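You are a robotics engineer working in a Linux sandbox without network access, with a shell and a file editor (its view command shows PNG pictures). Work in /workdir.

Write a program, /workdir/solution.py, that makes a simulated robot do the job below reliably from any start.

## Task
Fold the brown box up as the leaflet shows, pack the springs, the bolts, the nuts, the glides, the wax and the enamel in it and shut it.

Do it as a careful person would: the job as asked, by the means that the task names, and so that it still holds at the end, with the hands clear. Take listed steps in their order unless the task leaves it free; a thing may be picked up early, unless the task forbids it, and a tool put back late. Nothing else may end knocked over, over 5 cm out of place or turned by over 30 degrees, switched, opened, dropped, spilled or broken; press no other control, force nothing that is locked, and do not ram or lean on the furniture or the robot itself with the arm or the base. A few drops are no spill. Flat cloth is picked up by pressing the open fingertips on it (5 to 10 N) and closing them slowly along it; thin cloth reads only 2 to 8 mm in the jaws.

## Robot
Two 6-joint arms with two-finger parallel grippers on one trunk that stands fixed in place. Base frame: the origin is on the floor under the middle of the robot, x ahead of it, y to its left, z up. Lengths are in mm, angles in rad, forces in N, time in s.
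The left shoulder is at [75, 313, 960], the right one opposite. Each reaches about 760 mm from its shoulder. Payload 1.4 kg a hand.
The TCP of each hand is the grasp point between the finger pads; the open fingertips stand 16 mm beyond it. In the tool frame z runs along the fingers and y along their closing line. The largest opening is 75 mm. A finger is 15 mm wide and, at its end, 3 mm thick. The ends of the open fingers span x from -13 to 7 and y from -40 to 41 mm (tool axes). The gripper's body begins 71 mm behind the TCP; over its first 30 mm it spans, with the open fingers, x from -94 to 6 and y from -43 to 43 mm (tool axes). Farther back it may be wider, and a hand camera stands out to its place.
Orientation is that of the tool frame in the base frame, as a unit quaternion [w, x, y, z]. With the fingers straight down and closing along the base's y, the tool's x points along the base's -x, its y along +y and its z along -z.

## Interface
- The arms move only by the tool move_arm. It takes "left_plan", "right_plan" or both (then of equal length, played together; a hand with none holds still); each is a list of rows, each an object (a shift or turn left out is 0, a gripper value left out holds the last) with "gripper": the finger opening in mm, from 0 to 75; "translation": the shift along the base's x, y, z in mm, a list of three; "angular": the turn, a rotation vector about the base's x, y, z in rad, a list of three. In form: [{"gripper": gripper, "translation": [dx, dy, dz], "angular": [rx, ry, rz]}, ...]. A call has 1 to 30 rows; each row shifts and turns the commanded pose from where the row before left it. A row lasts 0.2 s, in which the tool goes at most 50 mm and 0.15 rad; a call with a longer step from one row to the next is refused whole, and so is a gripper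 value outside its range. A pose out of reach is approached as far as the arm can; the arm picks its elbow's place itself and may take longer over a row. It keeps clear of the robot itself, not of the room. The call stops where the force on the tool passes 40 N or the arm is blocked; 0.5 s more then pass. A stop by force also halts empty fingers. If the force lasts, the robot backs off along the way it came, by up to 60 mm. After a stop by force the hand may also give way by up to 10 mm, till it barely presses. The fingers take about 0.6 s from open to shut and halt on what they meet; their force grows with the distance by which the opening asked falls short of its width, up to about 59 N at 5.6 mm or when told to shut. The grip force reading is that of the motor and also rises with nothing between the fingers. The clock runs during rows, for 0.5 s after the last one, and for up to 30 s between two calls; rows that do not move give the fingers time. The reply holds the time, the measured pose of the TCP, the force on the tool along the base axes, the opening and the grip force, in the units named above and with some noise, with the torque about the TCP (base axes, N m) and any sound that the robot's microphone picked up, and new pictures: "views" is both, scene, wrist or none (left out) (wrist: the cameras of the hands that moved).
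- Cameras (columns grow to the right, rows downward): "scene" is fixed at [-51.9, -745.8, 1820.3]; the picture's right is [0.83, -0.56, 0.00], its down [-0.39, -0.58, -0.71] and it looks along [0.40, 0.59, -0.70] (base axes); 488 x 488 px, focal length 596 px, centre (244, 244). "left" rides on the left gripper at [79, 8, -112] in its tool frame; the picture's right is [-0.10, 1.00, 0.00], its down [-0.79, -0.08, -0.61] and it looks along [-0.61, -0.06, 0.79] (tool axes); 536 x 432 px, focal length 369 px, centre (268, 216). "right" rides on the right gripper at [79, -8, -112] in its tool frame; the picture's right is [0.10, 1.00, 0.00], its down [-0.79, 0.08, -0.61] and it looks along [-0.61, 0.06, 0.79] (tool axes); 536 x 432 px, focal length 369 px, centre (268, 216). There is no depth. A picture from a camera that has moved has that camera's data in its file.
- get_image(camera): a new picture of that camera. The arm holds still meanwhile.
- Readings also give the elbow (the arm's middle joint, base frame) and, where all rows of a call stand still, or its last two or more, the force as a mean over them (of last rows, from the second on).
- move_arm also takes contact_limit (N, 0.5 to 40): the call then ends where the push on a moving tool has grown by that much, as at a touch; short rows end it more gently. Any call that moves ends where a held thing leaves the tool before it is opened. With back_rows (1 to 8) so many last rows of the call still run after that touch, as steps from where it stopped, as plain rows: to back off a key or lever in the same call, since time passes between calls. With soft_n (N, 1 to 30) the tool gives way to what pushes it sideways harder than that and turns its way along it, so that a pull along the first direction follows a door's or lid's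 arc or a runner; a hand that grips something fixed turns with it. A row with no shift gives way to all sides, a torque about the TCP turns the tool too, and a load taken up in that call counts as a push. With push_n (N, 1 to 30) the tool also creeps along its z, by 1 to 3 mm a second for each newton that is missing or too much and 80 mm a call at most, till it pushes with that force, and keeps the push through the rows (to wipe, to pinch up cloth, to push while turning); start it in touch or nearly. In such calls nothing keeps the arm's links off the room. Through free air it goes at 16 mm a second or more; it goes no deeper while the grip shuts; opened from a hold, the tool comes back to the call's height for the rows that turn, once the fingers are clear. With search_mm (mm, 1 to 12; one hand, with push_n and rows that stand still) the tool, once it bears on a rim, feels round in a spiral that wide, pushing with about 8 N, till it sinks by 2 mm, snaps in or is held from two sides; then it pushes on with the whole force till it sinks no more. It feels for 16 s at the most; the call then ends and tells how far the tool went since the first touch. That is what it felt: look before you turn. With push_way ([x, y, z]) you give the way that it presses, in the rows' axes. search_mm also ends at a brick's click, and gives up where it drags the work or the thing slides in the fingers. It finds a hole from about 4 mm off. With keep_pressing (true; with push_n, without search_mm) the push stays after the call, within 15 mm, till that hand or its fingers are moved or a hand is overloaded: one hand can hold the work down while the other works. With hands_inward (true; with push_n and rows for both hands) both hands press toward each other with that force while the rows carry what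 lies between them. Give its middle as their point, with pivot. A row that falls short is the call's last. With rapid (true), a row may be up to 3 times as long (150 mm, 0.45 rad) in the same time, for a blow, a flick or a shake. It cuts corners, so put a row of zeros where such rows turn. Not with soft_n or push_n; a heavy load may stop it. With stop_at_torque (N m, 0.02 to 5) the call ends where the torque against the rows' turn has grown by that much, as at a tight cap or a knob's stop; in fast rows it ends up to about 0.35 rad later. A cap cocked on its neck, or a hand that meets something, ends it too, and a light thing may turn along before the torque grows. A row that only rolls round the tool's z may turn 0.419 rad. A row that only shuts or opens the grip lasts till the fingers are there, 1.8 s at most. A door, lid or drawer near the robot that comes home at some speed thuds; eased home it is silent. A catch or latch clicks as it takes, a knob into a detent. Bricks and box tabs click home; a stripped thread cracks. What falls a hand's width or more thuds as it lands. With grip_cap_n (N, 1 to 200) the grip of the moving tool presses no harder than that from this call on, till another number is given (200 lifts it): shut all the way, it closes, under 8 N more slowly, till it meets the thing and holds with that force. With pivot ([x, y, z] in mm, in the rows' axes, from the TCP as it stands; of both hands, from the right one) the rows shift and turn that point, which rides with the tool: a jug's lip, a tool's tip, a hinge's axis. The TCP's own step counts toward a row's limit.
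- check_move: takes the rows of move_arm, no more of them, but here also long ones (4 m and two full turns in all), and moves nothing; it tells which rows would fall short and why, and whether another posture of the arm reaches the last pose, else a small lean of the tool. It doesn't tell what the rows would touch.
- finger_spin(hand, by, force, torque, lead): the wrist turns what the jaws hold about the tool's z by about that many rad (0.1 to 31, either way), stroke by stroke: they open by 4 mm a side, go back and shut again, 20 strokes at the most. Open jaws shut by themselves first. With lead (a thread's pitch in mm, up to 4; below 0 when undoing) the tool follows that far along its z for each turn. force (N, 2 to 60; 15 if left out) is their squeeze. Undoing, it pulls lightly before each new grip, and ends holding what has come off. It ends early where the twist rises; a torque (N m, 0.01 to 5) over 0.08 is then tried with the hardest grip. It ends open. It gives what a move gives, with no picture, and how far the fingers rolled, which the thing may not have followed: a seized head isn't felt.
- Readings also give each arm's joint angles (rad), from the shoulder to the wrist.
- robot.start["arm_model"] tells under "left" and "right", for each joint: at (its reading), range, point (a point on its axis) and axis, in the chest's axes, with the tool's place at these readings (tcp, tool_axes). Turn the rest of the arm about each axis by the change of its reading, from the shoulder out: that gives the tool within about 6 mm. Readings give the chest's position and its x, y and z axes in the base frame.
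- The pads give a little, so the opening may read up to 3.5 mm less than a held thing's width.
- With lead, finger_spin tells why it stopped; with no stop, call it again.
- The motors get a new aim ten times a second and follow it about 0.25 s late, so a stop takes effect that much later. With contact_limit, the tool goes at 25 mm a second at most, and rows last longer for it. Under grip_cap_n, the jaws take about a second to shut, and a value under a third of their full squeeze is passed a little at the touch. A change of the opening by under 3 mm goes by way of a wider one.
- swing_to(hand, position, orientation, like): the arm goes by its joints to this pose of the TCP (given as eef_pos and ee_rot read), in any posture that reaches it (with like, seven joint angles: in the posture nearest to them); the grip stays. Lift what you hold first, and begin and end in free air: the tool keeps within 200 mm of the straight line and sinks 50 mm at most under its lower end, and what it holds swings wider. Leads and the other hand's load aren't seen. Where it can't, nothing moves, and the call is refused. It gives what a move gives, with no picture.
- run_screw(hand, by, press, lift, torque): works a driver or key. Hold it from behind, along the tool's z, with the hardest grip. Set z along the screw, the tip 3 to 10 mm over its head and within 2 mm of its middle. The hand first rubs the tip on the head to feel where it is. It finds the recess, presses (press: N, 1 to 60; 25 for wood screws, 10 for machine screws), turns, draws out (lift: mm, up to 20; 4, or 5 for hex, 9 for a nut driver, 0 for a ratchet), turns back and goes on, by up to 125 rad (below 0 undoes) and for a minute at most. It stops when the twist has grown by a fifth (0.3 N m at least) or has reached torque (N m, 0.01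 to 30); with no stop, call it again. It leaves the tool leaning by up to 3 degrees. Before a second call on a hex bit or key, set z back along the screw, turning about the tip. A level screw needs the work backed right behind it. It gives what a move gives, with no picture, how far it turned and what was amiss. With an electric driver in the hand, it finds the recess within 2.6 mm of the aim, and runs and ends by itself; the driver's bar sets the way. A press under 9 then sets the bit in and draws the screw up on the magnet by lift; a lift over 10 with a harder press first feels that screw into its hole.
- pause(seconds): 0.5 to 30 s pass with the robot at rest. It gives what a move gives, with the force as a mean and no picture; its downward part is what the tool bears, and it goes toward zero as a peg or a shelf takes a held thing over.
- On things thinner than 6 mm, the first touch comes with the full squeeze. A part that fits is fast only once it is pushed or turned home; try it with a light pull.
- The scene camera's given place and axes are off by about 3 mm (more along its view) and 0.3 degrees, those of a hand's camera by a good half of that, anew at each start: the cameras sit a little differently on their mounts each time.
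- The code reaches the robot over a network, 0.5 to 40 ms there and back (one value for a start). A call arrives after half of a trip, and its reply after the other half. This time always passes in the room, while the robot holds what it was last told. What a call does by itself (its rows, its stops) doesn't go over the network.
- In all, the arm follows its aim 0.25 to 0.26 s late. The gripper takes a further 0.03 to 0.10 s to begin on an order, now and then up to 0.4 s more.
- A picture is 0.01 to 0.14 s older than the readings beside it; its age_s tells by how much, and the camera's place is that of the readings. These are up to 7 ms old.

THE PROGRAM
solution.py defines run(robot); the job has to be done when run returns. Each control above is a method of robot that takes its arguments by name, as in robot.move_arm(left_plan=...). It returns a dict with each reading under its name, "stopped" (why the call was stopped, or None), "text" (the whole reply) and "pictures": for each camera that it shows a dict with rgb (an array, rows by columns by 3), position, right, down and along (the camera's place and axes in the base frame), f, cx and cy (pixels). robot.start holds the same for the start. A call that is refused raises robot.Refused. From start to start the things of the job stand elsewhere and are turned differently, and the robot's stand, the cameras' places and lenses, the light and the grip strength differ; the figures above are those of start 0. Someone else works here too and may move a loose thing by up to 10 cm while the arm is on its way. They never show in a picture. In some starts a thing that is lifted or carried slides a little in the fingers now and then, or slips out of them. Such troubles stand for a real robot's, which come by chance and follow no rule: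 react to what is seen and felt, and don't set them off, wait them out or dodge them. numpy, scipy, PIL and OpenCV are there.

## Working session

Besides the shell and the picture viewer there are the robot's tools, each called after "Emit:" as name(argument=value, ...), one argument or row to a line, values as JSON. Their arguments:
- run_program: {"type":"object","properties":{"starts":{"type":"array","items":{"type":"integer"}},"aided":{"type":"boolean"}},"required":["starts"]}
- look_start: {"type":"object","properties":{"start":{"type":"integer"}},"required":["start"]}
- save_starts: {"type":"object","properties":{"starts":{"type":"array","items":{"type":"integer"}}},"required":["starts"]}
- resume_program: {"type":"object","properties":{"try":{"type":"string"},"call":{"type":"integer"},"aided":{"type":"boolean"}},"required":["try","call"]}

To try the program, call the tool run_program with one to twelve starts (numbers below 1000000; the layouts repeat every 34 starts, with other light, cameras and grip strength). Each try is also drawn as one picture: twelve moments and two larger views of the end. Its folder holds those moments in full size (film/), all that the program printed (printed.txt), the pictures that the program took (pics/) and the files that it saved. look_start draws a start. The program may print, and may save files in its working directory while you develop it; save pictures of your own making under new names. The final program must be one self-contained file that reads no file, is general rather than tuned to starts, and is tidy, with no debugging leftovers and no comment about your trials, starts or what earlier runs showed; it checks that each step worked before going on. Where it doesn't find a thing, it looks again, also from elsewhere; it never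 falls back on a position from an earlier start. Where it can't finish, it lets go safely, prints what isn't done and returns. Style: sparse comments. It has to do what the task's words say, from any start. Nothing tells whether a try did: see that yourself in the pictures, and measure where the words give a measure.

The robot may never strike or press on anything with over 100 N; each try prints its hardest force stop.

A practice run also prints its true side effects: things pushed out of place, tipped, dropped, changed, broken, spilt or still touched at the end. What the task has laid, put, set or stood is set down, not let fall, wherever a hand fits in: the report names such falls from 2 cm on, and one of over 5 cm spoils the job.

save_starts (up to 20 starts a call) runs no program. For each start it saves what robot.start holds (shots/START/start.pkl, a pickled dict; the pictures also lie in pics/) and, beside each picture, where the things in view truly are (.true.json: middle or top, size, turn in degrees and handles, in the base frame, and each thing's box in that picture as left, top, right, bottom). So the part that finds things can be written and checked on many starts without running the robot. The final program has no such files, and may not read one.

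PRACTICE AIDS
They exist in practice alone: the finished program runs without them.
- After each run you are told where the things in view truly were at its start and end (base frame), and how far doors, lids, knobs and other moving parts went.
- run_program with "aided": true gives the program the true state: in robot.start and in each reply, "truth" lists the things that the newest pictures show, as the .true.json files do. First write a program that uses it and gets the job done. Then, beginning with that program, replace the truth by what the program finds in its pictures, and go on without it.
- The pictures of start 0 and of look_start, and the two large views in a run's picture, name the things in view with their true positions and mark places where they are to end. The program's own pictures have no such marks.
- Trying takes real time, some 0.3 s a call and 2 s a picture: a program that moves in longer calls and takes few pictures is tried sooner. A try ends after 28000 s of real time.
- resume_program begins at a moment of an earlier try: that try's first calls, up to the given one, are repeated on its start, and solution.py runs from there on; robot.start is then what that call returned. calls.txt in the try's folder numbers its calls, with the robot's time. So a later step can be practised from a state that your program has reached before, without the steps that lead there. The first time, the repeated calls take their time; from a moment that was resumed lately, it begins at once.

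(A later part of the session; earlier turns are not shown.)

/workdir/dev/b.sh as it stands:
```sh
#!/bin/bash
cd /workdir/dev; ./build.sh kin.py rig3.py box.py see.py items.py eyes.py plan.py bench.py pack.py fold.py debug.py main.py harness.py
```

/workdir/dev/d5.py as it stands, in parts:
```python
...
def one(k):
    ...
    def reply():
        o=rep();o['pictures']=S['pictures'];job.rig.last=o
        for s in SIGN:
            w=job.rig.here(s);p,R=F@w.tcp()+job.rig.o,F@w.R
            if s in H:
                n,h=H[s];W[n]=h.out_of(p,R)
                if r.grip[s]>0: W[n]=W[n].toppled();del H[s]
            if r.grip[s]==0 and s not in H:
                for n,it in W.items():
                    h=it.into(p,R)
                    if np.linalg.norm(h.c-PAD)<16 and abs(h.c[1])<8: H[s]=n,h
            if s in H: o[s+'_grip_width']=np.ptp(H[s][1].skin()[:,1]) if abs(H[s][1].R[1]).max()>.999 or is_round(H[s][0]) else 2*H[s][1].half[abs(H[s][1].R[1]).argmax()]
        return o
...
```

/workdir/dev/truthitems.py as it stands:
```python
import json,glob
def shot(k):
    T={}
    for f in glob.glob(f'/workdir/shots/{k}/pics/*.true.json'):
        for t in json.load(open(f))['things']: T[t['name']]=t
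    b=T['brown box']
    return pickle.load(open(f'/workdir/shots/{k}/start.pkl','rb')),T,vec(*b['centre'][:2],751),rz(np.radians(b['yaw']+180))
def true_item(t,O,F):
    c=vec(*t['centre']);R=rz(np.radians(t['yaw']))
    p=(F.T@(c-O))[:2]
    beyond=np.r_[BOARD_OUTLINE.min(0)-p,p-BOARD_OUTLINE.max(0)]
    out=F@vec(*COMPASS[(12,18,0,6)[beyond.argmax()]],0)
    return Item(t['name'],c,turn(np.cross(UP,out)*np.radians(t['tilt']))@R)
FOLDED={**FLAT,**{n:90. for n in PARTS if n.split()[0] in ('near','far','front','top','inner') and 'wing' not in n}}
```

```bash
cd /workdir/dev; export OMP_NUM_THREADS=1 OPENBLAS_NUM_THREADS=1; time python3 d5.py 25 20 24 26 27 28 29 30 33 21 | cut -c1-260; grep 'choose springs' /tmp/d5_25.txt | head -3
```

```text
25 calls 446 t 694 cpu 18 {'wall': (30, 0), 'leaf': (6, 18), 'stand': (7, 279)}
!! slide [-28.   0.   0.] {'springs': array([185., 261.,   6.]), 'bolts': array([-71., 365.,   6.]), 'nuts': array([ -9., 251.,   9.]), 'glides': array([-106., -541.,    5.]), 'wax': array([ -35., -557.,   -2.]), 'enamel': array([-183., -390.,    4.])}
springs: the springs cannot be put in place
springs: the springs cannot be put in place
!! not packed: springs
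20 calls 178 t 308 cpu 15 {'wall': (29, 78), 'leaf': (7, 45), 'stand': (19, 123)}
24 calls 192 t 323 cpu 18 {'wall': (46, 74), 'leaf': (16, 11), 'stand': (23, 175)}
  nudge springs (np.float64(1.8323267745637217), 15, np.float64(13.167673225436278)) [222.4 372.   -4.9] [145.3 308.4   6.1] [ 28.1   4.7 -49.4] [-0.7  0.7 -0.3]
26 calls 174 t 289 cpu 16 {'wall': (42, 60), 'leaf': (44, 15), 'stand': (21, 158)}
27 calls 178 t 295 cpu 12 {'wall': (30, 33), 'leaf': (84, 18), 'stand': (39, 94)}
!! slide [-26.   0.   0.] {'springs': array([131., 342.,   8.]), 'bolts': array([-68., 359.,   6.]), 'nuts': array([-143.,  371.,    4.]), 'glides': array([-114., -459.,   10.]), 'wax': array([  95., -529.,    4.]), 'enamel': array([ -36., -478.,    9.])}
28 calls 187 t 303 cpu 14 {'wall': (53, 0), 'leaf': (11, 12), 'stand': (65, 53)}
!! slide [-30.   0.   0.] {'springs': array([165., 238.,   8.]), 'bolts': array([-158.,  235.,   10.]), 'nuts': array([-82., 246.,   9.]), 'glides': array([ 194., -393.,    6.]), 'wax': array([ 165., -462.,    9.]), 'enamel': array([  78., -558.,   -2.])}
  nudge springs (np.float64(-4.432354484696383), 15, np.float64(19.432354484696383)) [226.2 306.2  -6.2] [184.6 215.3   4.8] [ 28.4   2.7 -49.4] [ 0.2 -1.   0. ]
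29 calls 186 t 309 cpu 16 {'wall': (45, 4), 'leaf': (88, 89), 'stand': (72, 86)}
!! slide [-48.8   0.    0. ] {'springs': array([-49., 377.,  -3.]), 'bolts': array([-98., 302.,  10.]), 'nuts': array([120., 356.,   7.]), 'glides': array([ 162., -363.,   10.]), 'wax': array([-140., -521.,    6.]), 'enamel': array([  -1., -467.,    9.])}
  nudge springs (np.float64(-5.874017725467446), 15, np.float64(20.874017725467446)) [-80.1 372.6  -8. ] [ 19.8 378.1  -8. ] [  0.   0. -57.] [-0.8 -0.5  0. ]
30 calls 200 t 351 cpu 16 {'wall': (43, 0), 'leaf': (-6, 72), 'stand': (72, 44)}
!! slide [-64.   -1.1   0. ] {'springs': array([ 89.8, 355.6,   7. ]), 'bolts': array([188.2, 274.3,   5. ]), 'nuts': array([-131.2,  294.8,    9. ]), 'glides': array([   0.1, -257. ,    6.9]), 'wax': array([  80.2, -524.7,    5. ]), 'enamel': array([ -49.3, -
33 calls 177 t 293 cpu 12 {'wall': (36, 62), 'leaf': (14, 16), 'stand': (15, 44)}
21 calls 175 t 294 cpu 18 {'wall': (46, 37), 'leaf': (31, 15), 'stand': (14, 115)}

  choose springs left cost 14.4+6.9 room 13 z [ 28.4  24.4 -43. ] x [-0.6 -0.5 -0.7] 75 49.0
  choose springs left cost 14.4+6.9 room 13 z [ 28.4  24.4 -43. ] x [-0.6 -0.5 -0.7] 75 49.0
  choose springs left cost 14.4+6.9 room 13 z [ 28.4  24.4 -43. ] x [-0.6 -0.5 -0.7] 75 49.0
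real	1m22.401s
user	2m30.030s
sys	0m0.797s
```

```bash
cd /workdir/dev; export OMP_NUM_THREADS=1 OPENBLAS_NUM_THREADS=1; sed -i "s/np.linalg.norm(h.c-PAD)<16 /np.linalg.norm(h.c-PAD)<(36 if n=='springs' else 16) /" d5.py; python3 d5.py 25 30 | cut -c1-200; grep -E 'choose|==|put' /tmp/d5_25.txt /tmp/d5_30.txt | uniq | cut -c1-170 | head -40
```

```text
25 calls 179 t 295 cpu 9 {'wall': (30, 0), 'leaf': (7, 15), 'stand': (7, 160)}
!! slide [-28.   0.   0.] {'springs': array([185., 261.,   6.]), 'bolts': array([-71., 365.,   6.]), 'nuts': array([ -9., 251.,   9.]), 'glides': array([-106., -541.,    5.]), 'wax': array([ -35., -55
30 calls 200 t 351 cpu 16 {'wall': (43, 0), 'leaf': (-6, 72), 'stand': (72, 44)}
!! slide [-64.   -1.1   0. ] {'springs': array([ 89.8, 355.6,   7. ]), 'bolts': array([188.2, 274.3,   5. ]), 'nuts': array([-131.2,  294.8,    9. ]), 'glides': array([   0.1, -257. ,    6.9]), 'wax':

/tmp/d5_25.txt:== springs 2
/tmp/d5_25.txt:  choose springs left cost 14.4+6.9 room 13 z [ 28.4  24.4 -43. ] x [-0.6 -0.5 -0.7] 75 49.0
/tmp/d5_25.txt:27 put springs [480.2  26.1 757.7] None
/tmp/d5_25.txt:== bolts 31
/tmp/d5_25.txt:  choose bolts left cost 0.6+2.5 room 15 z [ -6.5  -9.4 -55.8] x [-0.8  0.6 -0. ] 62.0 36.0
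/tmp/d5_25.txt:56 put bolts [379.5  46.  760.8] None
/tmp/d5_25.txt:== nuts 60
/tmp/d5_25.txt:  choose nuts left cost 0.0+3.9 room 15 z [  0.   0. -57.] x [-0.8 -0.5  0. ] 68.0 42.0
/tmp/d5_25.txt:84 put nuts [431.3  38.9 760.1] None
/tmp/d5_25.txt:== glides 88
/tmp/d5_25.txt:  choose glides right cost 1.0+1.6 room 13 z [  0.   0. -57.] x [0.3 1.  0. ] 62.0 36.0
/tmp/d5_25.txt:114 put glides [377.2  -5.3 760.5] None
/tmp/d5_25.txt:== wax 118
/tmp/d5_25.txt:  choose wax right cost 0.0+0.1 room 15 z [  0.   0. -57.] x [0.8 0.6 0. ] 66.0 40.0
/tmp/d5_25.txt:145 put wax [441.8 -51.  759.4] None
/tmp/d5_25.txt:== enamel 149
/tmp/d5_25.txt:  choose enamel right cost 5.8+3.8 room 9 z [  5.    6.4 -56.4] x [-0.8  0.6  0. ] 60.0 34.0
/tmp/d5_25.txt:  choose enamel right cost 10.9+4.8 room 1 z [  2.8   8.2 -56.3] x [-0.9  0.3  0. ] 60.0 34.0
/tmp/d5_25.txt:  choose enamel right cost 8.2+4.8 room 1 z [  2.8   8.2 -56.3] x [-0.9  0.3  0. ] 60.0 34.0
/tmp/d5_25.txt:175 put enamel [382.  -54.  759.8] None
/tmp/d5_25.txt:== springs 179
/tmp/d5_25.txt:== bolts 179
/tmp/d5_25.txt:== nuts 179
/tmp/d5_25.txt:== glides 179
/tmp/d5_25.txt:== wax 179
/tmp/d5_25.txt:== enamel 179
/tmp/d5_30.txt:  choose glides right cost 0.8+0.0 room 15 z [  0.   0. -57.] x [-0.6  0.8  0. ] 62.0 36.0
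/tmp/d5_30.txt:25 put glides [ 498.2 -204.8  760.5] None
/tmp/d5_30.txt:== springs 30
/tmp/d5_30.txt:  choose springs left cost 5.8+6.8 room 10 z [  4.7  24.5 -51.2] x [0.2 0.9 0.4] 75 49.0
/tmp/d5_30.txt:54 put springs [467.4  63.1 759.5] None
/tmp/d5_30.txt:== bolts 58
/tmp/d5_30.txt:  choose bolts left cost 16.0+9.8 room 2 z [ 36.6   7.5 -43. ] x [-0.7 -0.2 -0.7] 75 60.0
/tmp/d5_30.txt:84 put bolts [394.3  99.8 760.6] None
/tmp/d5_30.txt:== nuts 88
/tmp/d5_30.txt:  choose nuts left cost 0.0+8.0 room 15 z [  0.   0. -57.] x [ 0. -1.  0.] 68.0 42.0
/tmp/d5_30.txt:111 put nuts [410.7  16.8 759.8] None
/tmp/d5_30.txt:== glides 115
/tmp/d5_30.txt:  choose glides right cost 5.9+9.5 room 13 z [ -0.4 -13.8 -55.3] x [ 0.   1.  -0.2] 62.0 36.0
/tmp/d5_30.txt:  choose glides right cost 5.2+13.9 room 15 z [  0.   0. -57.] x [0. 1. 0.] 62.0 36.0
```

```bash
cd /workdir/dev; for f in rig3 box eyes plan bench pack fold main see items; do cp $f.py old/${f}061.py; done; ./b.sh
```

```text
(no output)
```

Emit:
run_program(
  starts=[20,24,26,27,28,29,30,33,59,65,85,86],
  aided=true,
)

```text
start 20: the program ran to its end; ended at 1800 s after 713 calls; force stops 1, the hardest at 42 N; side effects: none; picture: runs/061_start20/film.png
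truly, at the start (base frame, mm): brown box middle [410.0, 52.0, 752.0], turned -180.0 degrees; springs middle [443.0, 440.0, 754.0], turned -88.0 degrees; brown box inside top [410.0, 50.0, 754.0], turned -180.0 degrees; bolts middle [594.0, 311.0, 757.0], turned 96.0 degrees; nuts middle [337.0, 437.0, 749.0], turned -84.0 degrees; glides middle [373.0, -498.0, 750.0], turned 175.0 degrees; wax middle [248.0, -362.0, 760.0], turned 81.0 degrees; enamel middle [280.0, -437.0, 760.0], turned -4.0 degrees; brown box lid flap middle [410.0, -303.0, 752.0], turned to 0.0 degrees (shut 90.0, open 0.0); brown box inner wall middle [410.0, 234.0, 752.0], turned to 0.0 degrees (shut 90.0, open 0.0); brown box right lid wing middle [292.0, -193.0, 752.0], turned to 0.0 degrees (shut 90.0, open 0.0); brown box right front ear middle [282.0, 174.0, 752.0], turned to -0.0 degrees (shut 90.0, open 0.0); brown box wall top middle [410.0, 205.0, 752.0], turned to 0.0 degrees (shut 90.0, open 0.0); brown box lid middle [410.0, -189.0, 752.0], turned to 0.0 degrees (shut 90.0, open 0.0); brown box front wall middle [410.0, 175.0, 752.0], turned to -0.0 degrees (shut 90.0, open 0.0); brown box left lid wing middle [528.0, -193.0, 752.0], turned to 0.0 degrees (shut 90.0, open 0.0)
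truly, at the end (base frame, mm): brown box wall top middle [418.0, 145.0, 806.0], turned to 87.9 degrees (shut 90.0, open 0.0); brown box front wall middle [418.0, 148.0, 779.0], turned to 89.5 degrees (shut 90.0, open 0.0); brown box inner wall middle [418.0, 141.0, 780.0], turned to 91.4 degrees (shut 90.0, open 0.0); brown box lid flap middle [418.0, 137.0, 777.0], turned to 85.5 degrees (shut 90.0, open 0.0); brown box right side middle [319.0, 49.0, 779.0], turned to 90.7 degrees (shut 90.0, open 0.0); brown box right lid wing middle [324.0, 45.0, 781.0], turned to 91.4 degrees (shut 90.0, open 0.0); brown box lid middle [420.0, 44.0, 802.0], turned to 94.3 degrees (shut 90.0, open 0.0)
truly, parts that move: brown box lid flap turns from 90 (shut) to 0 (open) degrees: 0 at the start, 0 to 136.2 on the way, 85.5 at the end; brown box inner wall turns from 90 (shut) to 0 (open) degrees: 0 at the start, 0 to 110.2 on the way, 91.4 at the end; brown box right lid wing turns from 90 (shut) to 0 (open) degrees: 0 at the start, 0 to 157.6 on the way, 91.4 at the end; brown box right front ear turns from 90 (shut) to 0 (open) degrees: -0 at the start, -56.4 to 150.4 on the way, 88.9 at the end; brown box wall top turns from 90 (shut) to 0 (open) degrees: 0 at the start, 0 to 98.9 on the way, 87.9 at the end; brown box lid turns from 90 (shut) to 0 (open) degrees: 0 at the start, -1.6 to 94.3 on the way, 94.3 at the end; brown box front wall turns from 90 (shut) to 0 (open) degrees: -0 at the start, -0 to 90.5 on the way, 89.5 at the end; brown box left lid wing turns from 90 (shut) to 0 (open) degrees: 0 at the start, 0 to 160.8 on the way, 95.5 at the end

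start 24: the program ran to its end; ended at 1715 s after 691 calls; force stops 0; side effects: none; picture: runs/061_start24/film.png
truly, at the start (base frame, mm): brown box middle [410.0, 52.0, 752.0], turned -180.0 degrees; springs middle [590.0, 389.0, 757.0], turned -59.0 degrees; brown box inside top [410.0, 50.0, 754.0], turned -180.0 degrees; bolts middle [373.0, 372.0, 761.0], turned -147.0 degrees; nuts middle [459.0, 408.0, 758.0], turned 66.0 degrees; glides middle [493.0, -497.0, 750.0], turned 140.0 degrees; wax middle [545.0, -404.0, 760.0], turned -68.0 degrees; enamel middle [224.0, -116.0, 755.0], turned 103.0 degrees; brown box front wall middle [410.0, 175.0, 752.0], turned to -0.0 degrees (shut 90.0, open 0.0); brown box wall top middle [410.0, 205.0, 752.0], turned to 0.0 degrees (shut 90.0, open 0.0); brown box right front ear middle [282.0, 174.0, 752.0], turned to -0.0 degrees (shut 90.0, open 0.0); brown box inner wall middle [410.0, 234.0, 752.0], turned to 0.0 degrees (shut 90.0, open 0.0); brown box right side middle [282.0, 52.0, 752.0], turned to 0.0 degrees (shut 90.0, open 0.0); brown box left front ear middle [538.0, 174.0, 752.0], turned to -0.0 degrees (shut 90.0, open 0.0); packing board middle [410.0, -30.0, 745.0], turned -90.0 degrees; brown box left side middle [538.0, 52.0, 752.0], turned to 0.0 degrees (shut 90.0, open 0.0)
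truly, at the end (base frame, mm): brown box wall top middle [417.0, 148.0, 806.0], turned to 88.3 degrees (shut 90.0, open 0.0); brown box front wall middle [416.0, 152.0, 779.0], turned to 89.5 degrees (shut 90.0, open 0.0); brown box inner wall middle [417.0, 144.0, 780.0], turned to 90.9 degrees (shut 90.0, open 0.0); brown box lid flap middle [417.0, 140.0, 777.0], turned to 85.5 degrees (shut 90.0, open 0.0); brown box right side middle [319.0, 51.0, 779.0], turned to 90.4 degrees (shut 90.0, open 0.0); brown box right lid wing middle [324.0, 47.0, 781.0], turned to 90.9 degrees (shut 90.0, open 0.0); brown box lid middle [420.0, 48.0, 802.0], turned to 94.3 degrees (shut 90.0, open 0.0)
truly, parts that move: brown box front wall turns from 90 (shut) to 0 (open) degrees: -0 at the start, -0 to 90.5 on the way, 89.5 at the end; brown box wall top turns from 90 (shut) to 0 (open) degrees: 0 at the start, 0 to 97.9 on the way, 88.3 at the end; brown box right front ear turns from 90 (shut) to 0 (open) degrees: -0 at the start, -78.9 to 148.7 on the way, 89.6 at the end; brown box inner wall turns from 90 (shut) to 0 (open) degrees: 0 at the start, 0 to 110.3 on the way, 90.9 at the end; brown box right side turns from 90 (shut) to 0 (open) degrees: 0 at the start, 0 to 161.9 on the way, 90.4 at the end; brown box left front ear turns from 90 (shut) to 0 (open) degrees: -0 at the start, -68.8 to 151.3 on the way, 89.6 at the end; brown box left side turns from 90 (shut) to 0 (open) degrees: 0 at the start, 0 to 158 on the way, 90.2 at the end; brown box lid flap turns from 90 (shut) to 0 (open) degrees: 0 at the start, 0 to 139.5 on the way, 85.5 at the end

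start 26: the program ran to its end; ended at 1684 s after 653 calls; force stops 0; side effects: none; picture: runs/061_start26/film.png
truly, at the start (base frame, mm): brown box middle [410.0, 59.0, 752.0], turned 180.0 degrees; springs middle [545.0, 362.0, 759.0], turned 141.0 degrees; brown box inside top [410.0, 57.0, 754.0], turned 180.0 degrees; bolts middle [403.0, 392.0, 761.0], turned 51.0 degrees; nuts middle [275.0, 420.0, 757.0], turned 110.0 degrees; glides middle [481.0, -465.0, 758.0], turned 74.0 degrees; wax middle [330.0, -461.0, 757.0], turned -162.0 degrees; enamel middle [223.0, -162.0, 755.0], turned -29.0 degrees; brown box front wall middle [410.0, 182.0, 752.0], turned to -0.0 degrees (shut 90.0, open 0.0); brown box wall top middle [410.0, 212.0, 752.0], turned to 0.0 degrees (shut 90.0, open 0.0); brown box right front ear middle [282.0, 182.0, 752.0], turned to -0.0 degrees (shut 90.0, open 0.0); brown box inner wall middle [410.0, 242.0, 752.0], turned to 0.0 degrees (shut 90.0, open 0.0); brown box right side middle [281.0, 59.0, 752.0], turned to 0.0 degrees (shut 90.0, open 0.0); brown box right back ear middle [281.0, -63.0, 752.0], turned to 0.0 degrees (shut 90.0, open 0.0); brown box right lid wing middle [291.0, -186.0, 752.0], turned to 0.0 degrees (shut 90.0, open 0.0); brown box left front ear middle [538.0, 181.0, 752.0], turned to -0.0 degrees (shut 90.0, open 0.0)
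truly, at the end (base frame, mm): brown box wall top middle [419.0, 157.0, 806.0], turned to 88.9 degrees (shut 90.0, open 0.0); brown box front wall middle [419.0, 160.0, 779.0], turned to 89.5 degrees (shut 90.0, open 0.0); brown box inner wall middle [419.0, 153.0, 780.0], turned to 90.3 degrees (shut 90.0, open 0.0); brown box lid flap middle [419.0, 148.0, 777.0], turned to 85.5 degrees (shut 90.0, open 0.0); brown box right side middle [319.0, 62.0, 779.0], turned to 90.9 degrees (shut 90.0, open 0.0); brown box right lid wing middle [323.0, 58.0, 781.0], turned to 90.3 degrees (shut 90.0, open 0.0); brown box lid middle [420.0, 56.0, 802.0], turned to 94.3 degrees (shut 90.0, open 0.0)
truly, parts that move: brown box front wall turns from 90 (shut) to 0 (open) degrees: -0 at the start, -0 to 90.5 on the way, 89.5 at the end; brown box wall top turns from 90 (shut) to 0 (open) degrees: 0 at the start, 0 to 97.8 on the way, 88.9 at the end; brown box right front ear turns from 90 (shut) to 0 (open) degrees: -0 at the start, -54.2 to 150.7 on the way, 89.6 at the end; brown box inner wall turns from 90 (shut) to 0 (open) degrees: 0 at the start, 0 to 110.2 on the way, 90.3 at the end; brown box right side turns from 90 (shut) to 0 (open) degrees: 0 at the start, 0 to 153.4 on the way, 90.9 at the end; brown box right back ear turns from 90 (shut) to 0 (open) degrees: 0 at the start, -54.1 to 150.5 on the way, 90 at the end; brown box right lid wing turns from 90 (shut) to 0 (open) degrees: 0 at the start, 0 to 156.7 on the way, 90.3 at the end; brown box left front ear turns from 90 (shut) to 0 (open) degrees: -0 at the start, -57.3 to 150.9 on the way, 89.6 at the end

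start 27: the program ran to its end; ended at 1891 s after 729 calls; force stops 0; side effects: none; picture: runs/061_start27/film.png
truly, at the start (base frame, mm): brown box middle [456.0, 105.0, 752.0], turned -180.0 degrees; springs middle [587.0, 447.0, 759.0], turned 26.0 degrees; brown box inside top [456.0, 104.0, 754.0], turned -180.0 degrees; bolts middle [388.0, 464.0, 757.0], turned -180.0 degrees; nuts middle [313.0, 476.0, 755.0], turned -131.0 degrees; glides middle [342.0, -354.0, 761.0], turned 173.0 degrees; wax middle [551.0, -424.0, 755.0], turned -97.0 degrees; enamel middle [420.0, -373.0, 760.0], turned -87.0 degrees; brown box lid flap middle [458.0, -250.0, 752.0], turned to 0.0 degrees (shut 90.0, open 0.0); brown box right front ear middle [327.0, 227.0, 752.0], turned to -0.0 degrees (shut 90.0, open 0.0); brown box right lid wing middle [339.0, -140.0, 752.0], turned to 0.0 degrees (shut 90.0, open 0.0); brown box inner wall middle [455.0, 288.0, 752.0], turned to 0.0 degrees (shut 90.0, open 0.0); brown box wall top middle [455.0, 258.0, 752.0], turned to 0.0 degrees (shut 90.0, open 0.0); brown box lid middle [457.0, -136.0, 752.0], turned to 0.0 degrees (shut 90.0, open 0.0); brown box front wall middle [455.0, 229.0, 752.0], turned to -0.0 degrees (shut 90.0, open 0.0)
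truly, at the end (base frame, mm): brown box wall top middle [442.0, 189.0, 806.0], turned to 85.8 degrees (shut 90.0, open 0.0); brown box front wall middle [442.0, 193.0, 779.0], turned to 89.5 degrees (shut 90.0, open 0.0); brown box inner wall middle [442.0, 186.0, 780.0], turned to 93.4 degrees (shut 90.0, open 0.0); brown box lid flap middle [442.0, 181.0, 778.0], turned to 85.9 degrees (shut 90.0, open 0.0); brown box right side middle [341.0, 96.0, 779.0], turned to 91.0 degrees (shut 90.0, open 0.0); brown box right lid wing middle [345.0, 92.0, 782.0], turned to 88.8 degrees (shut 90.0, open 0.0); brown box lid middle [442.0, 89.0, 803.0], turned to 93.9 degrees (shut 90.0, open 0.0)
truly, parts that move: brown box lid flap turns from 90 (shut) to 0 (open) degrees: 0 at the start, 0 to 137.4 on the way, 85.9 at the end; brown box right front ear turns from 90 (shut) to 0 (open) degrees: -0 at the start, -52.9 to 150.7 on the way, 89.6 at the end; brown box right lid wing turns from 90 (shut) to 0 (open) degrees: 0 at the start, 0 to 150.1 on the way, 88.8 at the end; brown box inner wall turns from 90 (shut) to 0 (open) degrees: 0 at the start, 0 to 108.4 on the way, 93.4 at the end; brown box wall top turns from 90 (shut) to 0 (open) degrees: 0 at the start, 0 to 98.9 on the way, 85.8 at the end; brown box lid turns from 90 (shut) to 0 (open) degrees: 0 at the start, -1.6 to 93.9 on the way, 93.9 at the end; brown box front wall turns from 90 (shut) to 0 (open) degrees: -0 at the start, -0 to 90.5 on the way, 89.5 at the end; brown box right side turns from 90 (shut) to 0 (open) degrees: 0 at the start, 0 to 154.8 on the way, 91 at the end

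start 28: the program ran to its end; ended at 1915 s after 728 calls; force stops 0; side effects: none; picture: runs/061_start28/film.png
truly, at the start (base frame, mm): brown box middle [456.0, 115.0, 752.0], turned -180.0 degrees; springs middle [621.0, 353.0, 759.0], turned -96.0 degrees; brown box inside top [456.0, 113.0, 754.0], turned -180.0 degrees; bolts middle [298.0, 350.0, 761.0], turned -125.0 degrees; nuts middle [374.0, 361.0, 760.0], turned 78.0 degrees; glides middle [650.0, -278.0, 757.0], turned -29.0 degrees; wax middle [621.0, -347.0, 760.0], turned -108.0 degrees; enamel middle [534.0, -443.0, 749.0], turned 111.0 degrees; brown box right front ear middle [327.0, 236.0, 752.0], turned to -0.0 degrees (shut 90.0, open 0.0); brown box right side middle [328.0, 113.0, 752.0], turned to 0.0 degrees (shut 90.0, open 0.0); brown box front wall middle [455.0, 238.0, 752.0], turned to -0.0 degrees (shut 90.0, open 0.0); brown box wall top middle [455.0, 268.0, 752.0], turned to -0.0 degrees (shut 90.0, open 0.0); brown box inner wall middle [454.0, 297.0, 752.0], turned to 0.0 degrees (shut 90.0, open 0.0); packing board middle [456.0, 33.0, 745.0], turned -90.0 degrees; brown box right back ear middle [329.0, -9.0, 752.0], turned to 0.0 degrees (shut 90.0, open 0.0); brown box back wall middle [457.0, -9.0, 752.0], turned to -0.0 degrees (shut 90.0, open 0.0)
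truly, at the end (base frame, mm): brown box wall top middle [439.0, 218.0, 806.0], turned to 89.4 degrees (shut 90.0, open 0.0); brown box front wall middle [440.0, 221.0, 779.0], turned to 89.5 degrees (shut 90.0, open 0.0); brown box inner wall middle [439.0, 214.0, 780.0], turned to 89.8 degrees (shut 90.0, open 0.0); brown box lid flap middle [439.0, 209.0, 777.0], turned to 85.5 degrees (shut 90.0, open 0.0); brown box right side middle [333.0, 130.0, 779.0], turned to 89.6 degrees (shut 90.0, open 0.0); brown box right lid wing middle [337.0, 125.0, 781.0], turned to 90.2 degrees (shut 90.0, open 0.0); brown box lid middle [434.0, 117.0, 802.0], turned to 94.3 degrees (shut 90.0, open 0.0)
truly, parts that move: brown box right front ear turns from 90 (shut) to 0 (open) degrees: -0 at the start, -39.6 to 153 on the way, 89.6 at the end; brown box right side turns from 90 (shut) to 0 (open) degrees: 0 at the start, 0 to 149.5 on the way, 89.6 at the end; brown box front wall turns from 90 (shut) to 0 (open) degrees: -0 at the start, -0 to 90.5 on the way, 89.5 at the end; brown box wall top turns from 90 (shut) to 0 (open) degrees: -0 at the start, -0 to 98.5 on the way, 89.4 at the end; brown box inner wall turns from 90 (shut) to 0 (open) degrees: 0 at the start, 0 to 109.1 on the way, 89.8 at the end; brown box right back ear turns from 90 (shut) to 0 (open) degrees: 0 at the start, -39.5 to 145.8 on the way, 89.5 at the end; brown box back wall turns from 90 (shut) to 0 (open) degrees: -0 at the start, -0.1 to 90.5 on the way, 87.8 at the end; brown box lid flap turns from 90 (shut) to 0 (open) degrees: 0 at the start, 0 to 129.1 on the way, 85.5 at the end

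start 29: the program ran to its end; ended at 2678 s after 1119 calls; force stops 0; side effects: none; picture: runs/061_start29/film.png
truly, at the start (base frame, mm): brown box middle [460.0, 152.0, 752.0], turned -180.0 degrees; springs middle [411.0, 529.0, 748.0], turned -176.0 degrees; brown box inside top [460.0, 150.0, 754.0], turned -180.0 degrees; bolts middle [362.0, 454.0, 761.0], turned 90.0 degrees; nuts middle [580.0, 508.0, 758.0], turned -35.0 degrees; glides middle [622.0, -211.0, 761.0], turned -10.0 degrees; wax middle [320.0, -369.0, 757.0], turned 60.0 degrees; enamel middle [459.0, -315.0, 760.0], turned -3.0 degrees; brown box right front ear middle [332.0, 274.0, 752.0], turned to -0.0 degrees (shut 90.0, open 0.0); brown box right side middle [332.0, 152.0, 752.0], turned to 0.0 degrees (shut 90.0, open 0.0); brown box front wall middle [460.0, 275.0, 752.0], turned to -0.0 degrees (shut 90.0, open 0.0); brown box wall top middle [460.0, 305.0, 752.0], turned to -0.0 degrees (shut 90.0, open 0.0); brown box inner wall middle [460.0, 334.0, 752.0], turned to 0.0 degrees (shut 90.0, open 0.0); brown box right back ear middle [332.0, 29.0, 752.0], turned to 0.0 degrees (shut 90.0, open 0.0); packing board middle [460.0, 70.0, 745.0], turned -90.0 degrees; brown box lid flap middle [460.0, -203.0, 752.0], turned to 0.0 degrees (shut 90.0, open 0.0)
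truly, at the end (base frame, mm): brown box middle [421.0, 139.0, 752.0], turned 174.0 degrees; springs middle [440.0, 521.0, 748.0], turned 180.0 degrees; brown box inside top [421.0, 138.0, 754.0], turned 174.0 degrees; bolts middle [372.0, 188.0, 764.0], turned -6.0 degrees; nuts middle [430.0, 177.0, 763.0], turned -95.0 degrees; glides middle [370.0, 132.0, 764.0], turned 84.0 degrees; wax middle [416.0, 78.0, 763.0], turned -131.0 degrees; enamel middle [360.0, 85.0, 763.0], turned 150.0 degrees; brown box right front ear middle [360.0, 239.0, 779.0], turned to 89.6 degrees (shut 90.0, open 0.0); brown box wall top middle [431.0, 232.0, 806.0], turned to 85.5 degrees (shut 90.0, open 0.0); brown box front wall middle [431.0, 236.0, 779.0], turned to 89.5 degrees (shut 90.0, open 0.0); brown box inner wall middle [431.0, 228.0, 780.0], turned to 93.7 degrees (shut 90.0, open 0.0); brown box lid flap middle [385.0, -214.0, 752.0], turned to 0.0 degrees (shut 90.0, open 0.0); brown box right side middle [321.0, 150.0, 779.0], turned to 90.8 degrees (shut 90.0, open 0.0); brown box right lid wing middle [279.0, -92.0, 753.0], turned to 0.1 degrees (shut 90.0, open 0.0); brown box lid middle [397.0, -101.0, 752.0], turned to -0.0 degrees (shut 90.0, open 0.0)
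truly, parts that move: brown box right front ear turns from 90 (shut) to 0 (open) degrees: -0 at the start, -56.5 to 150.6 on the way, 89.6 at the end; brown box right side turns from 90 (shut) to 0 (open) degrees: 0 at the start, 0 to 154.1 on the way, 90.8 at the end; brown box front wall turns from 90 (shut) to 0 (open) degrees: -0 at the start, -0 to 90.7 on the way, 89.5 at the end; brown box wall top turns from 90 (shut) to 0 (open) degrees: -0 at the start, -0 to 98 on the way, 85.5 at the end; brown box inner wall turns from 90 (shut) to 0 (open) degrees: 0 at the start, 0 to 110.9 on the way, 93.7 at the end; brown box right back ear turns from 90 (shut) to 0 (open) degrees: 0 at the start, -56.4 to 152.1 on the way, 90.6 at the end; brown box lid flap turns from 90 (shut) to 0 (open) degrees: 0 at the start, 0 to 0 on the way, 0 at the end; brown box right lid wing turns from 90 (shut) to 0 (open) degrees: 0 at the start, 0 to 0.1 on the way, 0.1 at the end
!! persist not packed: springs !! persist not packed: springs !! not packed: springs Not done: packing, the wings and the flap, shutting the lid (not packe

start 30: the program ran to its end; ended at 2075 s after 822 calls; force stops 0; side effects: none; picture: runs/061_start30/film.png
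truly, at the start (base frame, mm): brown box middle [502.0, 50.0, 752.0], turned 179.0 degrees; springs middle [598.0, 404.0, 758.0], turned -102.0 degrees; brown box inside top [502.0, 49.0, 754.0], turned 179.0 degrees; bolts middle [695.0, 321.0, 756.0], turned 101.0 degrees; nuts middle [376.0, 347.0, 760.0], turned 179.0 degrees; glides middle [344.0, -340.0, 761.0], turned 124.0 degrees; wax middle [573.0, -476.0, 756.0], turned 97.0 degrees; enamel middle [443.0, -503.0, 749.0], turned -122.0 degrees; brown box lid flap middle [496.0, -304.0, 752.0], turned to 0.0 degrees (shut 90.0, open 0.0); brown box right front ear middle [376.0, 175.0, 752.0], turned to -0.0 degrees (shut 90.0, open 0.0); brown box right lid wing middle [380.0, -193.0, 752.0], turned to 0.0 degrees (shut 90.0, open 0.0); brown box inner wall middle [505.0, 233.0, 752.0], turned to 0.0 degrees (shut 90.0, open 0.0); brown box wall top middle [505.0, 203.0, 752.0], turned to 0.0 degrees (shut 90.0, open 0.0); brown box front wall middle [504.0, 173.0, 752.0], turned to -0.0 degrees (shut 90.0, open 0.0); brown box lid middle [498.0, -191.0, 752.0], turned to 0.0 degrees (shut 90.0, open 0.0)
truly, at the end (base frame, mm): brown box wall top middle [454.0, 145.0, 806.0], turned to 87.3 degrees (shut 90.0, open 0.0); brown box front wall middle [454.0, 149.0, 779.0], turned to 89.5 degrees (shut 90.0, open 0.0); brown box inner wall middle [454.0, 141.0, 780.0], turned to 91.9 degrees (shut 90.0, open 0.0); brown box lid flap middle [454.0, 137.0, 777.0], turned to 85.5 degrees (shut 90.0, open 0.0); brown box right side middle [352.0, 53.0, 779.0], turned to 90.2 degrees (shut 90.0, open 0.0); brown box right lid wing middle [357.0, 49.0, 781.0], turned to 92.4 degrees (shut 90.0, open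 0.0); brown box lid middle [453.0, 45.0, 802.0], turned to 94.3 degrees (shut 90.0, open 0.0)
truly, parts that move: brown box lid flap turns from 90 (shut) to 0 (open) degrees: 0 at the start, 0 to 135.6 on the way, 85.5 at the end; brown box right front ear turns from 90 (shut) to 0 (open) degrees: -0 at the start, -46 to 150.6 on the way, 89.6 at the end; brown box right lid wing turns from 90 (shut) to 0 (open) degrees: 0 at the start, 0 to 155.5 on the way, 92.4 at the end; brown box inner wall turns from 90 (shut) to 0 (open) degrees: 0 at the start, -1 to 107.4 on the way, 91.9 at the end; brown box wall top turns from 90 (shut) to 0 (open) degrees: 0 at the start, -1.5 to 97.9 on the way, 87.3 at the end; brown box front wall turns from 90 (shut) to 0 (open) degrees: -0 at the start, -0 to 90.6 on the way, 89.5 at the end; brown box lid turns from 90 (shut) to 0 (open) degrees: 0 at the start, -1.6 to 94.3 on the way, 94.3 at the end; brown box right side turns from 90 (shut) to 0 (open) degrees: 0 at the start, 0 to 151.1 on the way, 90.2 at the end

start 33: the program ran to its end; ended at 1667 s after 651 calls; force stops 0; side effects: none; picture: runs/061_start33/film.png
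truly, at the start (base frame, mm): brown box middle [412.0, 59.0, 752.0], turned -179.0 degrees; springs middle [557.0, 330.0, 759.0], turned 157.0 degrees; brown box inside top [412.0, 57.0, 754.0], turned -179.0 degrees; bolts middle [217.0, 347.0, 750.0], turned 96.0 degrees; nuts middle [364.0, 422.0, 756.0], turned -20.0 degrees; glides middle [554.0, -444.0, 761.0], turned -163.0 degrees; wax middle [500.0, -362.0, 760.0], turned 22.0 degrees; enamel middle [570.0, -342.0, 760.0], turned -19.0 degrees; brown box right side middle [283.0, 58.0, 752.0], turned to 0.0 degrees (shut 90.0, open 0.0); brown box right front ear middle [282.0, 180.0, 752.0], turned to -0.0 degrees (shut 90.0, open 0.0); brown box lid flap middle [415.0, -296.0, 752.0], turned to 0.0 degrees (shut 90.0, open 0.0); brown box front wall middle [410.0, 182.0, 752.0], turned to -0.0 degrees (shut 90.0, open 0.0); brown box right back ear middle [285.0, -65.0, 752.0], turned to 0.0 degrees (shut 90.0, open 0.0); brown box wall top middle [410.0, 212.0, 752.0], turned to -0.0 degrees (shut 90.0, open 0.0); brown box inner wall middle [410.0, 242.0, 752.0], turned to 0.0 degrees (shut 90.0, open 0.0); brown box right lid wing middle [296.0, -187.0, 752.0], turned to 0.0 degrees (shut 90.0, open 0.0)
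truly, at the end (base frame, mm): brown box wall top middle [412.0, 150.0, 806.0], turned to 81.3 degrees (shut 90.0, open 0.0); brown box front wall middle [412.0, 153.0, 779.0], turned to 89.5 degrees (shut 90.0, open 0.0); brown box inner wall middle [412.0, 146.0, 780.0], turned to 97.8 degrees (shut 90.0, open 0.0); brown box lid flap middle [412.0, 142.0, 777.0], turned to 85.5 degrees (shut 90.0, open 0.0); brown box right side middle [312.0, 55.0, 779.0], turned to 90.0 degrees (shut 90.0, open 0.0); brown box right lid wing middle [317.0, 50.0, 781.0], turned to 90.8 degrees (shut 90.0, open 0.0); brown box lid middle [414.0, 49.0, 802.0], turned to 94.3 degrees (shut 90.0, open 0.0)
truly, parts that move: brown box right side turns from 90 (shut) to 0 (open) degrees: 0 at the start, 0 to 154 on the way, 90 at the end; brown box right front ear turns from 90 (shut) to 0 (open) degrees: -0 at the start, -56.3 to 146.9 on the way, 89.6 at the end; brown box lid flap turns from 90 (shut) to 0 (open) degrees: 0 at the start, 0 to 138.8 on the way, 85.5 at the end; brown box front wall turns from 90 (shut) to 0 (open) degrees: -0 at the start, -0 to 90.6 on the way, 89.5 at the end; brown box right back ear turns from 90 (shut) to 0 (open) degrees: 0 at the start, -56.3 to 146.3 on the way, 90 at the end; brown box wall top turns from 90 (shut) to 0 (open) degrees: -0 at the start, -0 to 97.9 on the way, 81.3 at the end; brown box inner wall turns from 90 (shut) to 0 (open) degrees: 0 at the start, 0 to 110.1 on the way, 97.8 at the end; brown box right lid wing turns from 90 (shut) to 0 (open) degrees: 0 at the start, 0 to 153.4 on the way, 90.8 at the end

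start 59: the program ran to its end; ended at 2002 s after 755 calls; force stops 0; side effects: none; picture: runs/061_start59/film.png
truly, at the start (base frame, mm): brown box middle [460.0, 2.0, 752.0], turned -180.0 degrees; springs middle [645.0, 263.0, 757.0], turned 41.0 degrees; brown box inside top [460.0, 0.0, 754.0], turned -180.0 degrees; bolts middle [389.0, 367.0, 757.0], turned 146.0 degrees; nuts middle [451.0, 253.0, 760.0], turned -58.0 degrees; glides middle [354.0, -539.0, 756.0], turned -108.0 degrees; wax middle [425.0, -555.0, 749.0], turned -116.0 degrees; enamel middle [277.0, -388.0, 755.0], turned 29.0 degrees; brown box right back ear middle [332.0, -121.0, 752.0], turned to 0.0 degrees (shut 90.0, open 0.0); brown box right lid wing middle [342.0, -243.0, 752.0], turned to 0.0 degrees (shut 90.0, open 0.0); brown box right side middle [332.0, 2.0, 752.0], turned to 0.0 degrees (shut 90.0, open 0.0); brown box back wall middle [460.0, -122.0, 752.0], turned to -0.0 degrees (shut 90.0, open 0.0); brown box lid middle [460.0, -240.0, 752.0], turned to 0.0 degrees (shut 90.0, open 0.0); packing board middle [460.0, -80.0, 745.0], turned -90.0 degrees; brown box lid flap middle [460.0, -353.0, 752.0], turned to 0.0 degrees (shut 90.0, open 0.0); brown box inner wall middle [460.0, 184.0, 752.0], turned to 0.0 degrees (shut 90.0, open 0.0)
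truly, at the end (base frame, mm): brown box wall top middle [436.0, 83.0, 805.0], turned to 91.0 degrees (shut 90.0, open 0.0); brown box front wall middle [435.0, 86.0, 779.0], turned to 89.5 degrees (shut 90.0, open 0.0); brown box inner wall middle [436.0, 79.0, 779.0], turned to 88.2 degrees (shut 90.0, open 0.0); brown box lid flap middle [436.0, 75.0, 777.0], turned to 85.5 degrees (shut 90.0, open 0.0); brown box right back ear middle [370.0, -107.0, 779.0], turned to 89.5 degrees (shut 90.0, open 0.0); brown box back wall middle [443.0, -108.0, 779.0], turned to 87.8 degrees (shut 90.0, open 0.0)
truly, parts that move: brown box right back ear turns from 90 (shut) to 0 (open) degrees: 0 at the start, -42.2 to 147.6 on the way, 89.5 at the end; brown box right lid wing turns from 90 (shut) to 0 (open) degrees: 0 at the start, 0 to 153.9 on the way, 90.3 at the end; brown box right side turns from 90 (shut) to 0 (open) degrees: 0 at the start, 0 to 150.2 on the way, 89.8 at the end; brown box back wall turns from 90 (shut) to 0 (open) degrees: -0 at the start, -0.1 to 90.5 on the way, 87.8 at the end; brown box lid turns from 90 (shut) to 0 (open) degrees: 0 at the start, -1.6 to 94.3 on the way, 94.3 at the end; brown box lid flap turns from 90 (shut) to 0 (open) degrees: 0 at the start, 0 to 139.1 on the way, 85.5 at the end; brown box inner wall turns from 90 (shut) to 0 (open) degrees: 0 at the start, 0 to 110.2 on the way, 88.2 at the end; brown box right front ear turns from 90 (shut) to 0 (open) degrees: -0 at the start, -42.3 to 146.5 on the way, 89.6 at the end

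start 65: the program ran to its end; ended at 2299 s after 881 calls; force stops 0; side effects: none; picture: runs/061_start65/film.png
truly, at the start (base frame, mm): brown box middle [320.0, 158.0, 752.0], turned -171.0 degrees; springs middle [469.0, 448.0, 759.0], turned -32.0 degrees; brown box inside top [320.0, 156.0, 754.0], turned -171.0 degrees; bolts middle [428.0, 541.0, 756.0], turned -15.0 degrees; glides middle [469.0, -355.0, 758.0], turned -95.0 degrees; wax middle [360.0, -396.0, 749.0], turned -55.0 degrees; enamel middle [236.0, -388.0, 749.0], turned 25.0 degrees; brown box front wall middle [301.0, 279.0, 752.0], turned to -0.0 degrees (shut 90.0, open 0.0); brown box left side middle [447.0, 178.0, 752.0], turned to 0.0 degrees (shut 90.0, open 0.0); brown box wall top middle [296.0, 309.0, 752.0], turned to 0.0 degrees (shut 90.0, open 0.0); packing board middle [349.0, 86.0, 745.0], turned -89.0 degrees; brown box left front ear middle [427.0, 299.0, 752.0], turned to -0.0 degrees (shut 90.0, open 0.0); brown box inner wall middle [291.0, 338.0, 752.0], turned to 0.0 degrees (shut 90.0, open 0.0); brown box right side middle [193.0, 138.0, 752.0], turned to 0.0 degrees (shut 90.0, open 0.0); brown box back wall middle [339.0, 36.0, 752.0], turned to -0.0 degrees (shut 90.0, open 0.0); brown box right front ear middle [174.0, 259.0, 752.0], turned to -0.0 degrees (shut 90.0, open 0.0)
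truly, at the end (base frame, mm): brown box wall top middle [380.0, 242.0, 805.0], turned to 93.6 degrees (shut 90.0, open 0.0); brown box front wall middle [380.0, 245.0, 779.0], turned to 89.5 degrees (shut 90.0, open 0.0); brown box inner wall middle [380.0, 238.0, 779.0], turned to 85.7 degrees (shut 90.0, open 0.0); brown box lid flap middle [380.0, 234.0, 777.0], turned to 85.5 degrees (shut 90.0, open 0.0); brown box right side middle [276.0, 152.0, 779.0], turned to 90.2 degrees (shut 90.0, open 0.0); brown box right lid wing middle [281.0, 147.0, 781.0], turned to 92.7 degrees (shut 90.0, open 0.0); brown box lid middle [377.0, 142.0, 802.0], turned to 94.3 degrees (shut 90.0, open 0.0); brown box left side middle [479.0, 146.0, 779.0], turned to 89.7 degrees (shut 90.0, open 0.0); packing board middle [350.0, 86.0, 745.0], turned -89.0 degrees
truly, parts that move: brown box front wall turns from 90 (shut) to 0 (open) degrees: -0 at the start, -0 to 90.6 on the way, 89.5 at the end; brown box left side turns from 90 (shut) to 0 (open) degrees: 0 at the start, 0 to 159.9 on the way, 89.7 at the end; brown box wall top turns from 90 (shut) to 0 (open) degrees: 0 at the start, 0 to 98.5 on the way, 93.6 at the end; brown box left front ear turns from 90 (shut) to 0 (open) degrees: -0 at the start, -75 to 154.5 on the way, 89.6 at the end; brown box inner wall turns from 90 (shut) to 0 (open) degrees: 0 at the start, 0 to 110.4 on the way, 85.7 at the end; brown box right side turns from 90 (shut) to 0 (open) degrees: 0 at the start, 0 to 157.8 on the way, 90.2 at the end; brown box back wall turns from 90 (shut) to 0 (open) degrees: -0 at the start, -4 to 90.5 on the way, 87.8 at the end; brown box right front ear turns from 90 (shut) to 0 (open) degrees: -0 at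 the start, -68.4 to 151.1 on the way, 89.6 at the end

start 85: the program ran to its end; ended at 2020 s after 777 calls; force stops 0; side effects: none; picture: runs/061_start85/film.png
truly, at the start (base frame, mm): brown box middle [360.0, 152.0, 752.0], turned -180.0 degrees; springs middle [541.0, 449.0, 757.0], turned 46.0 degrees; brown box inside top [360.0, 150.0, 754.0], turned -180.0 degrees; bolts middle [334.0, 532.0, 755.0], turned -101.0 degrees; nuts middle [397.0, 520.0, 756.0], turned -64.0 degrees; glides middle [202.0, -244.0, 761.0], turned -145.0 degrees; wax middle [380.0, -296.0, 760.0], turned -117.0 degrees; enamel middle [410.0, -394.0, 749.0], turned -58.0 degrees; brown box lid flap middle [360.0, -203.0, 752.0], turned to 0.0 degrees (shut 90.0, open 0.0); brown box inner wall middle [360.0, 334.0, 752.0], turned to 0.0 degrees (shut 90.0, open 0.0); brown box right front ear middle [232.0, 274.0, 752.0], turned to -0.0 degrees (shut 90.0, open 0.0); brown box wall top middle [360.0, 305.0, 752.0], turned to 0.0 degrees (shut 90.0, open 0.0); brown box right lid wing middle [242.0, -93.0, 752.0], turned to 0.0 degrees (shut 90.0, open 0.0); brown box front wall middle [360.0, 275.0, 752.0], turned to -0.0 degrees (shut 90.0, open 0.0); brown box lid middle [360.0, -89.0, 752.0], turned to 0.0 degrees (shut 90.0, open 0.0); brown box left lid wing middle [478.0, -93.0, 752.0], turned to 0.0 degrees (shut 90.0, open 0.0)
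truly, at the end (base frame, mm): brown box wall top middle [376.0, 274.0, 806.0], turned to 89.4 degrees (shut 90.0, open 0.0); brown box front wall middle [375.0, 277.0, 779.0], turned to 89.5 degrees (shut 90.0, open 0.0); brown box inner wall middle [376.0, 270.0, 780.0], turned to 89.8 degrees (shut 90.0, open 0.0); brown box lid flap middle [376.0, 266.0, 777.0], turned to 85.5 degrees (shut 90.0, open 0.0); brown box right side middle [278.0, 177.0, 779.0], turned to 89.6 degrees (shut 90.0, open 0.0); brown box right lid wing middle [283.0, 173.0, 781.0], turned to 92.0 degrees (shut 90.0, open 0.0); brown box lid middle [379.0, 174.0, 802.0], turned to 94.3 degrees (shut 90.0, open 0.0); brown box left side middle [481.0, 185.0, 779.0], turned to 89.8 degrees (shut 90.0, open 0.0); brown box right back ear middle [311.0, 84.0, 779.0], turned to 89.5 degrees (shut 90.0, open 0.0); brown box back wall middle [383.0, 83.0, 779.0], turned to 87.8 degrees (shut 90.0, open 0.0)
truly, parts that move: brown box lid flap turns from 90 (shut) to 0 (open) degrees: 0 at the start, 0 to 132.9 on the way, 85.5 at the end; brown box inner wall turns from 90 (shut) to 0 (open) degrees: 0 at the start, 0 to 109.9 on the way, 89.8 at the end; brown box right front ear turns from 90 (shut) to 0 (open) degrees: -0 at the start, -20.4 to 144.8 on the way, 89.6 at the end; brown box wall top turns from 90 (shut) to 0 (open) degrees: 0 at the start, 0 to 98.4 on the way, 89.4 at the end; brown box right lid wing turns from 90 (shut) to 0 (open) degrees: 0 at the start, 0 to 156.4 on the way, 92 at the end; brown box front wall turns from 90 (shut) to 0 (open) degrees: -0 at the start, -0 to 90.6 on the way, 89.5 at the end; brown box lid turns from 90 (shut) to 0 (open) degrees: 0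 at the start, -1.9 to 94.3 on the way, 94.3 at the end; brown box left lid wing turns from 90 (shut) to 0 (open) degrees: 0 at the start, 0 to 159.7 on the way, 94.2 at the end

start 86: the program ran to its end; ended at 1952 s after 747 calls; force stops 0; side effects: none; picture: runs/061_start86/film.png
truly, at the start (base frame, mm): brown box middle [497.0, 150.0, 752.0], turned -178.0 degrees; springs middle [641.0, 472.0, 759.0], turned -81.0 degrees; brown box inside top [497.0, 148.0, 754.0], turned -178.0 degrees; bolts middle [437.0, 531.0, 750.0], turned -51.0 degrees; nuts middle [337.0, 477.0, 760.0], turned 125.0 degrees; glides middle [669.0, -364.0, 759.0], turned -178.0 degrees; wax middle [421.0, -295.0, 760.0], turned -10.0 degrees; enamel middle [416.0, -389.0, 749.0], turned -147.0 degrees; brown box right front ear middle [366.0, 269.0, 752.0], turned to -0.0 degrees (shut 90.0, open 0.0); brown box right lid wing middle [386.0, -98.0, 752.0], turned to 0.0 degrees (shut 90.0, open 0.0); brown box right side middle [369.0, 146.0, 752.0], turned to 0.0 degrees (shut 90.0, open 0.0); brown box right back ear middle [373.0, 24.0, 752.0], turned to 0.0 degrees (shut 90.0, open 0.0); brown box front wall middle [494.0, 273.0, 752.0], turned to -0.0 degrees (shut 90.0, open 0.0); brown box wall top middle [493.0, 303.0, 752.0], turned to 0.0 degrees (shut 90.0, open 0.0); brown box lid middle [504.0, -92.0, 752.0], turned to 0.0 degrees (shut 90.0, open 0.0); brown box inner wall middle [492.0, 332.0, 752.0], turned to 0.0 degrees (shut 90.0, open 0.0)
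truly, at the end (base frame, mm): brown box wall top middle [416.0, 238.0, 806.0], turned to 89.1 degrees (shut 90.0, open 0.0); brown box front wall middle [415.0, 242.0, 779.0], turned to 89.5 degrees (shut 90.0, open 0.0); brown box inner wall middle [416.0, 234.0, 780.0], turned to 90.2 degrees (shut 90.0, open 0.0); brown box lid flap middle [416.0, 230.0, 777.0], turned to 85.5 degrees (shut 90.0, open 0.0); brown box right side middle [321.0, 138.0, 779.0], turned to 89.9 degrees (shut 90.0, open 0.0); brown box right lid wing middle [325.0, 134.0, 781.0], turned to 88.1 degrees (shut 90.0, open 0.0); brown box lid middle [423.0, 138.0, 802.0], turned to 94.3 degrees (shut 90.0, open 0.0); brown box left side middle [523.0, 152.0, 779.0], turned to 90.0 degrees (shut 90.0, open 0.0)
truly, parts that move: brown box right front ear turns from 90 (shut) to 0 (open) degrees: -0 at the start, -47.2 to 150.6 on the way, 89.6 at the end; brown box right lid wing turns from 90 (shut) to 0 (open) degrees: 0 at the start, 0 to 148.5 on the way, 88.1 at the end; brown box right side turns from 90 (shut) to 0 (open) degrees: 0 at the start, 0 to 151.4 on the way, 89.9 at the end; brown box right back ear turns from 90 (shut) to 0 (open) degrees: 0 at the start, -47.1 to 145.7 on the way, 90 at the end; brown box front wall turns from 90 (shut) to 0 (open) degrees: -0 at the start, -1.5 to 90.6 on the way, 89.5 at the end; brown box wall top turns from 90 (shut) to 0 (open) degrees: 0 at the start, 0 to 98.6 on the way, 89.1 at the end; brown box lid turns from 90 (shut) to 0 (open) degrees: 0 at the start, -1.7 to 94.3 on the way, 94.3 at the end; brown box inner wall turns from 90 (shut) to 0 (open) degrees: 0 at the start, 0 to 108.5 on the way, 90.2 at the end
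```

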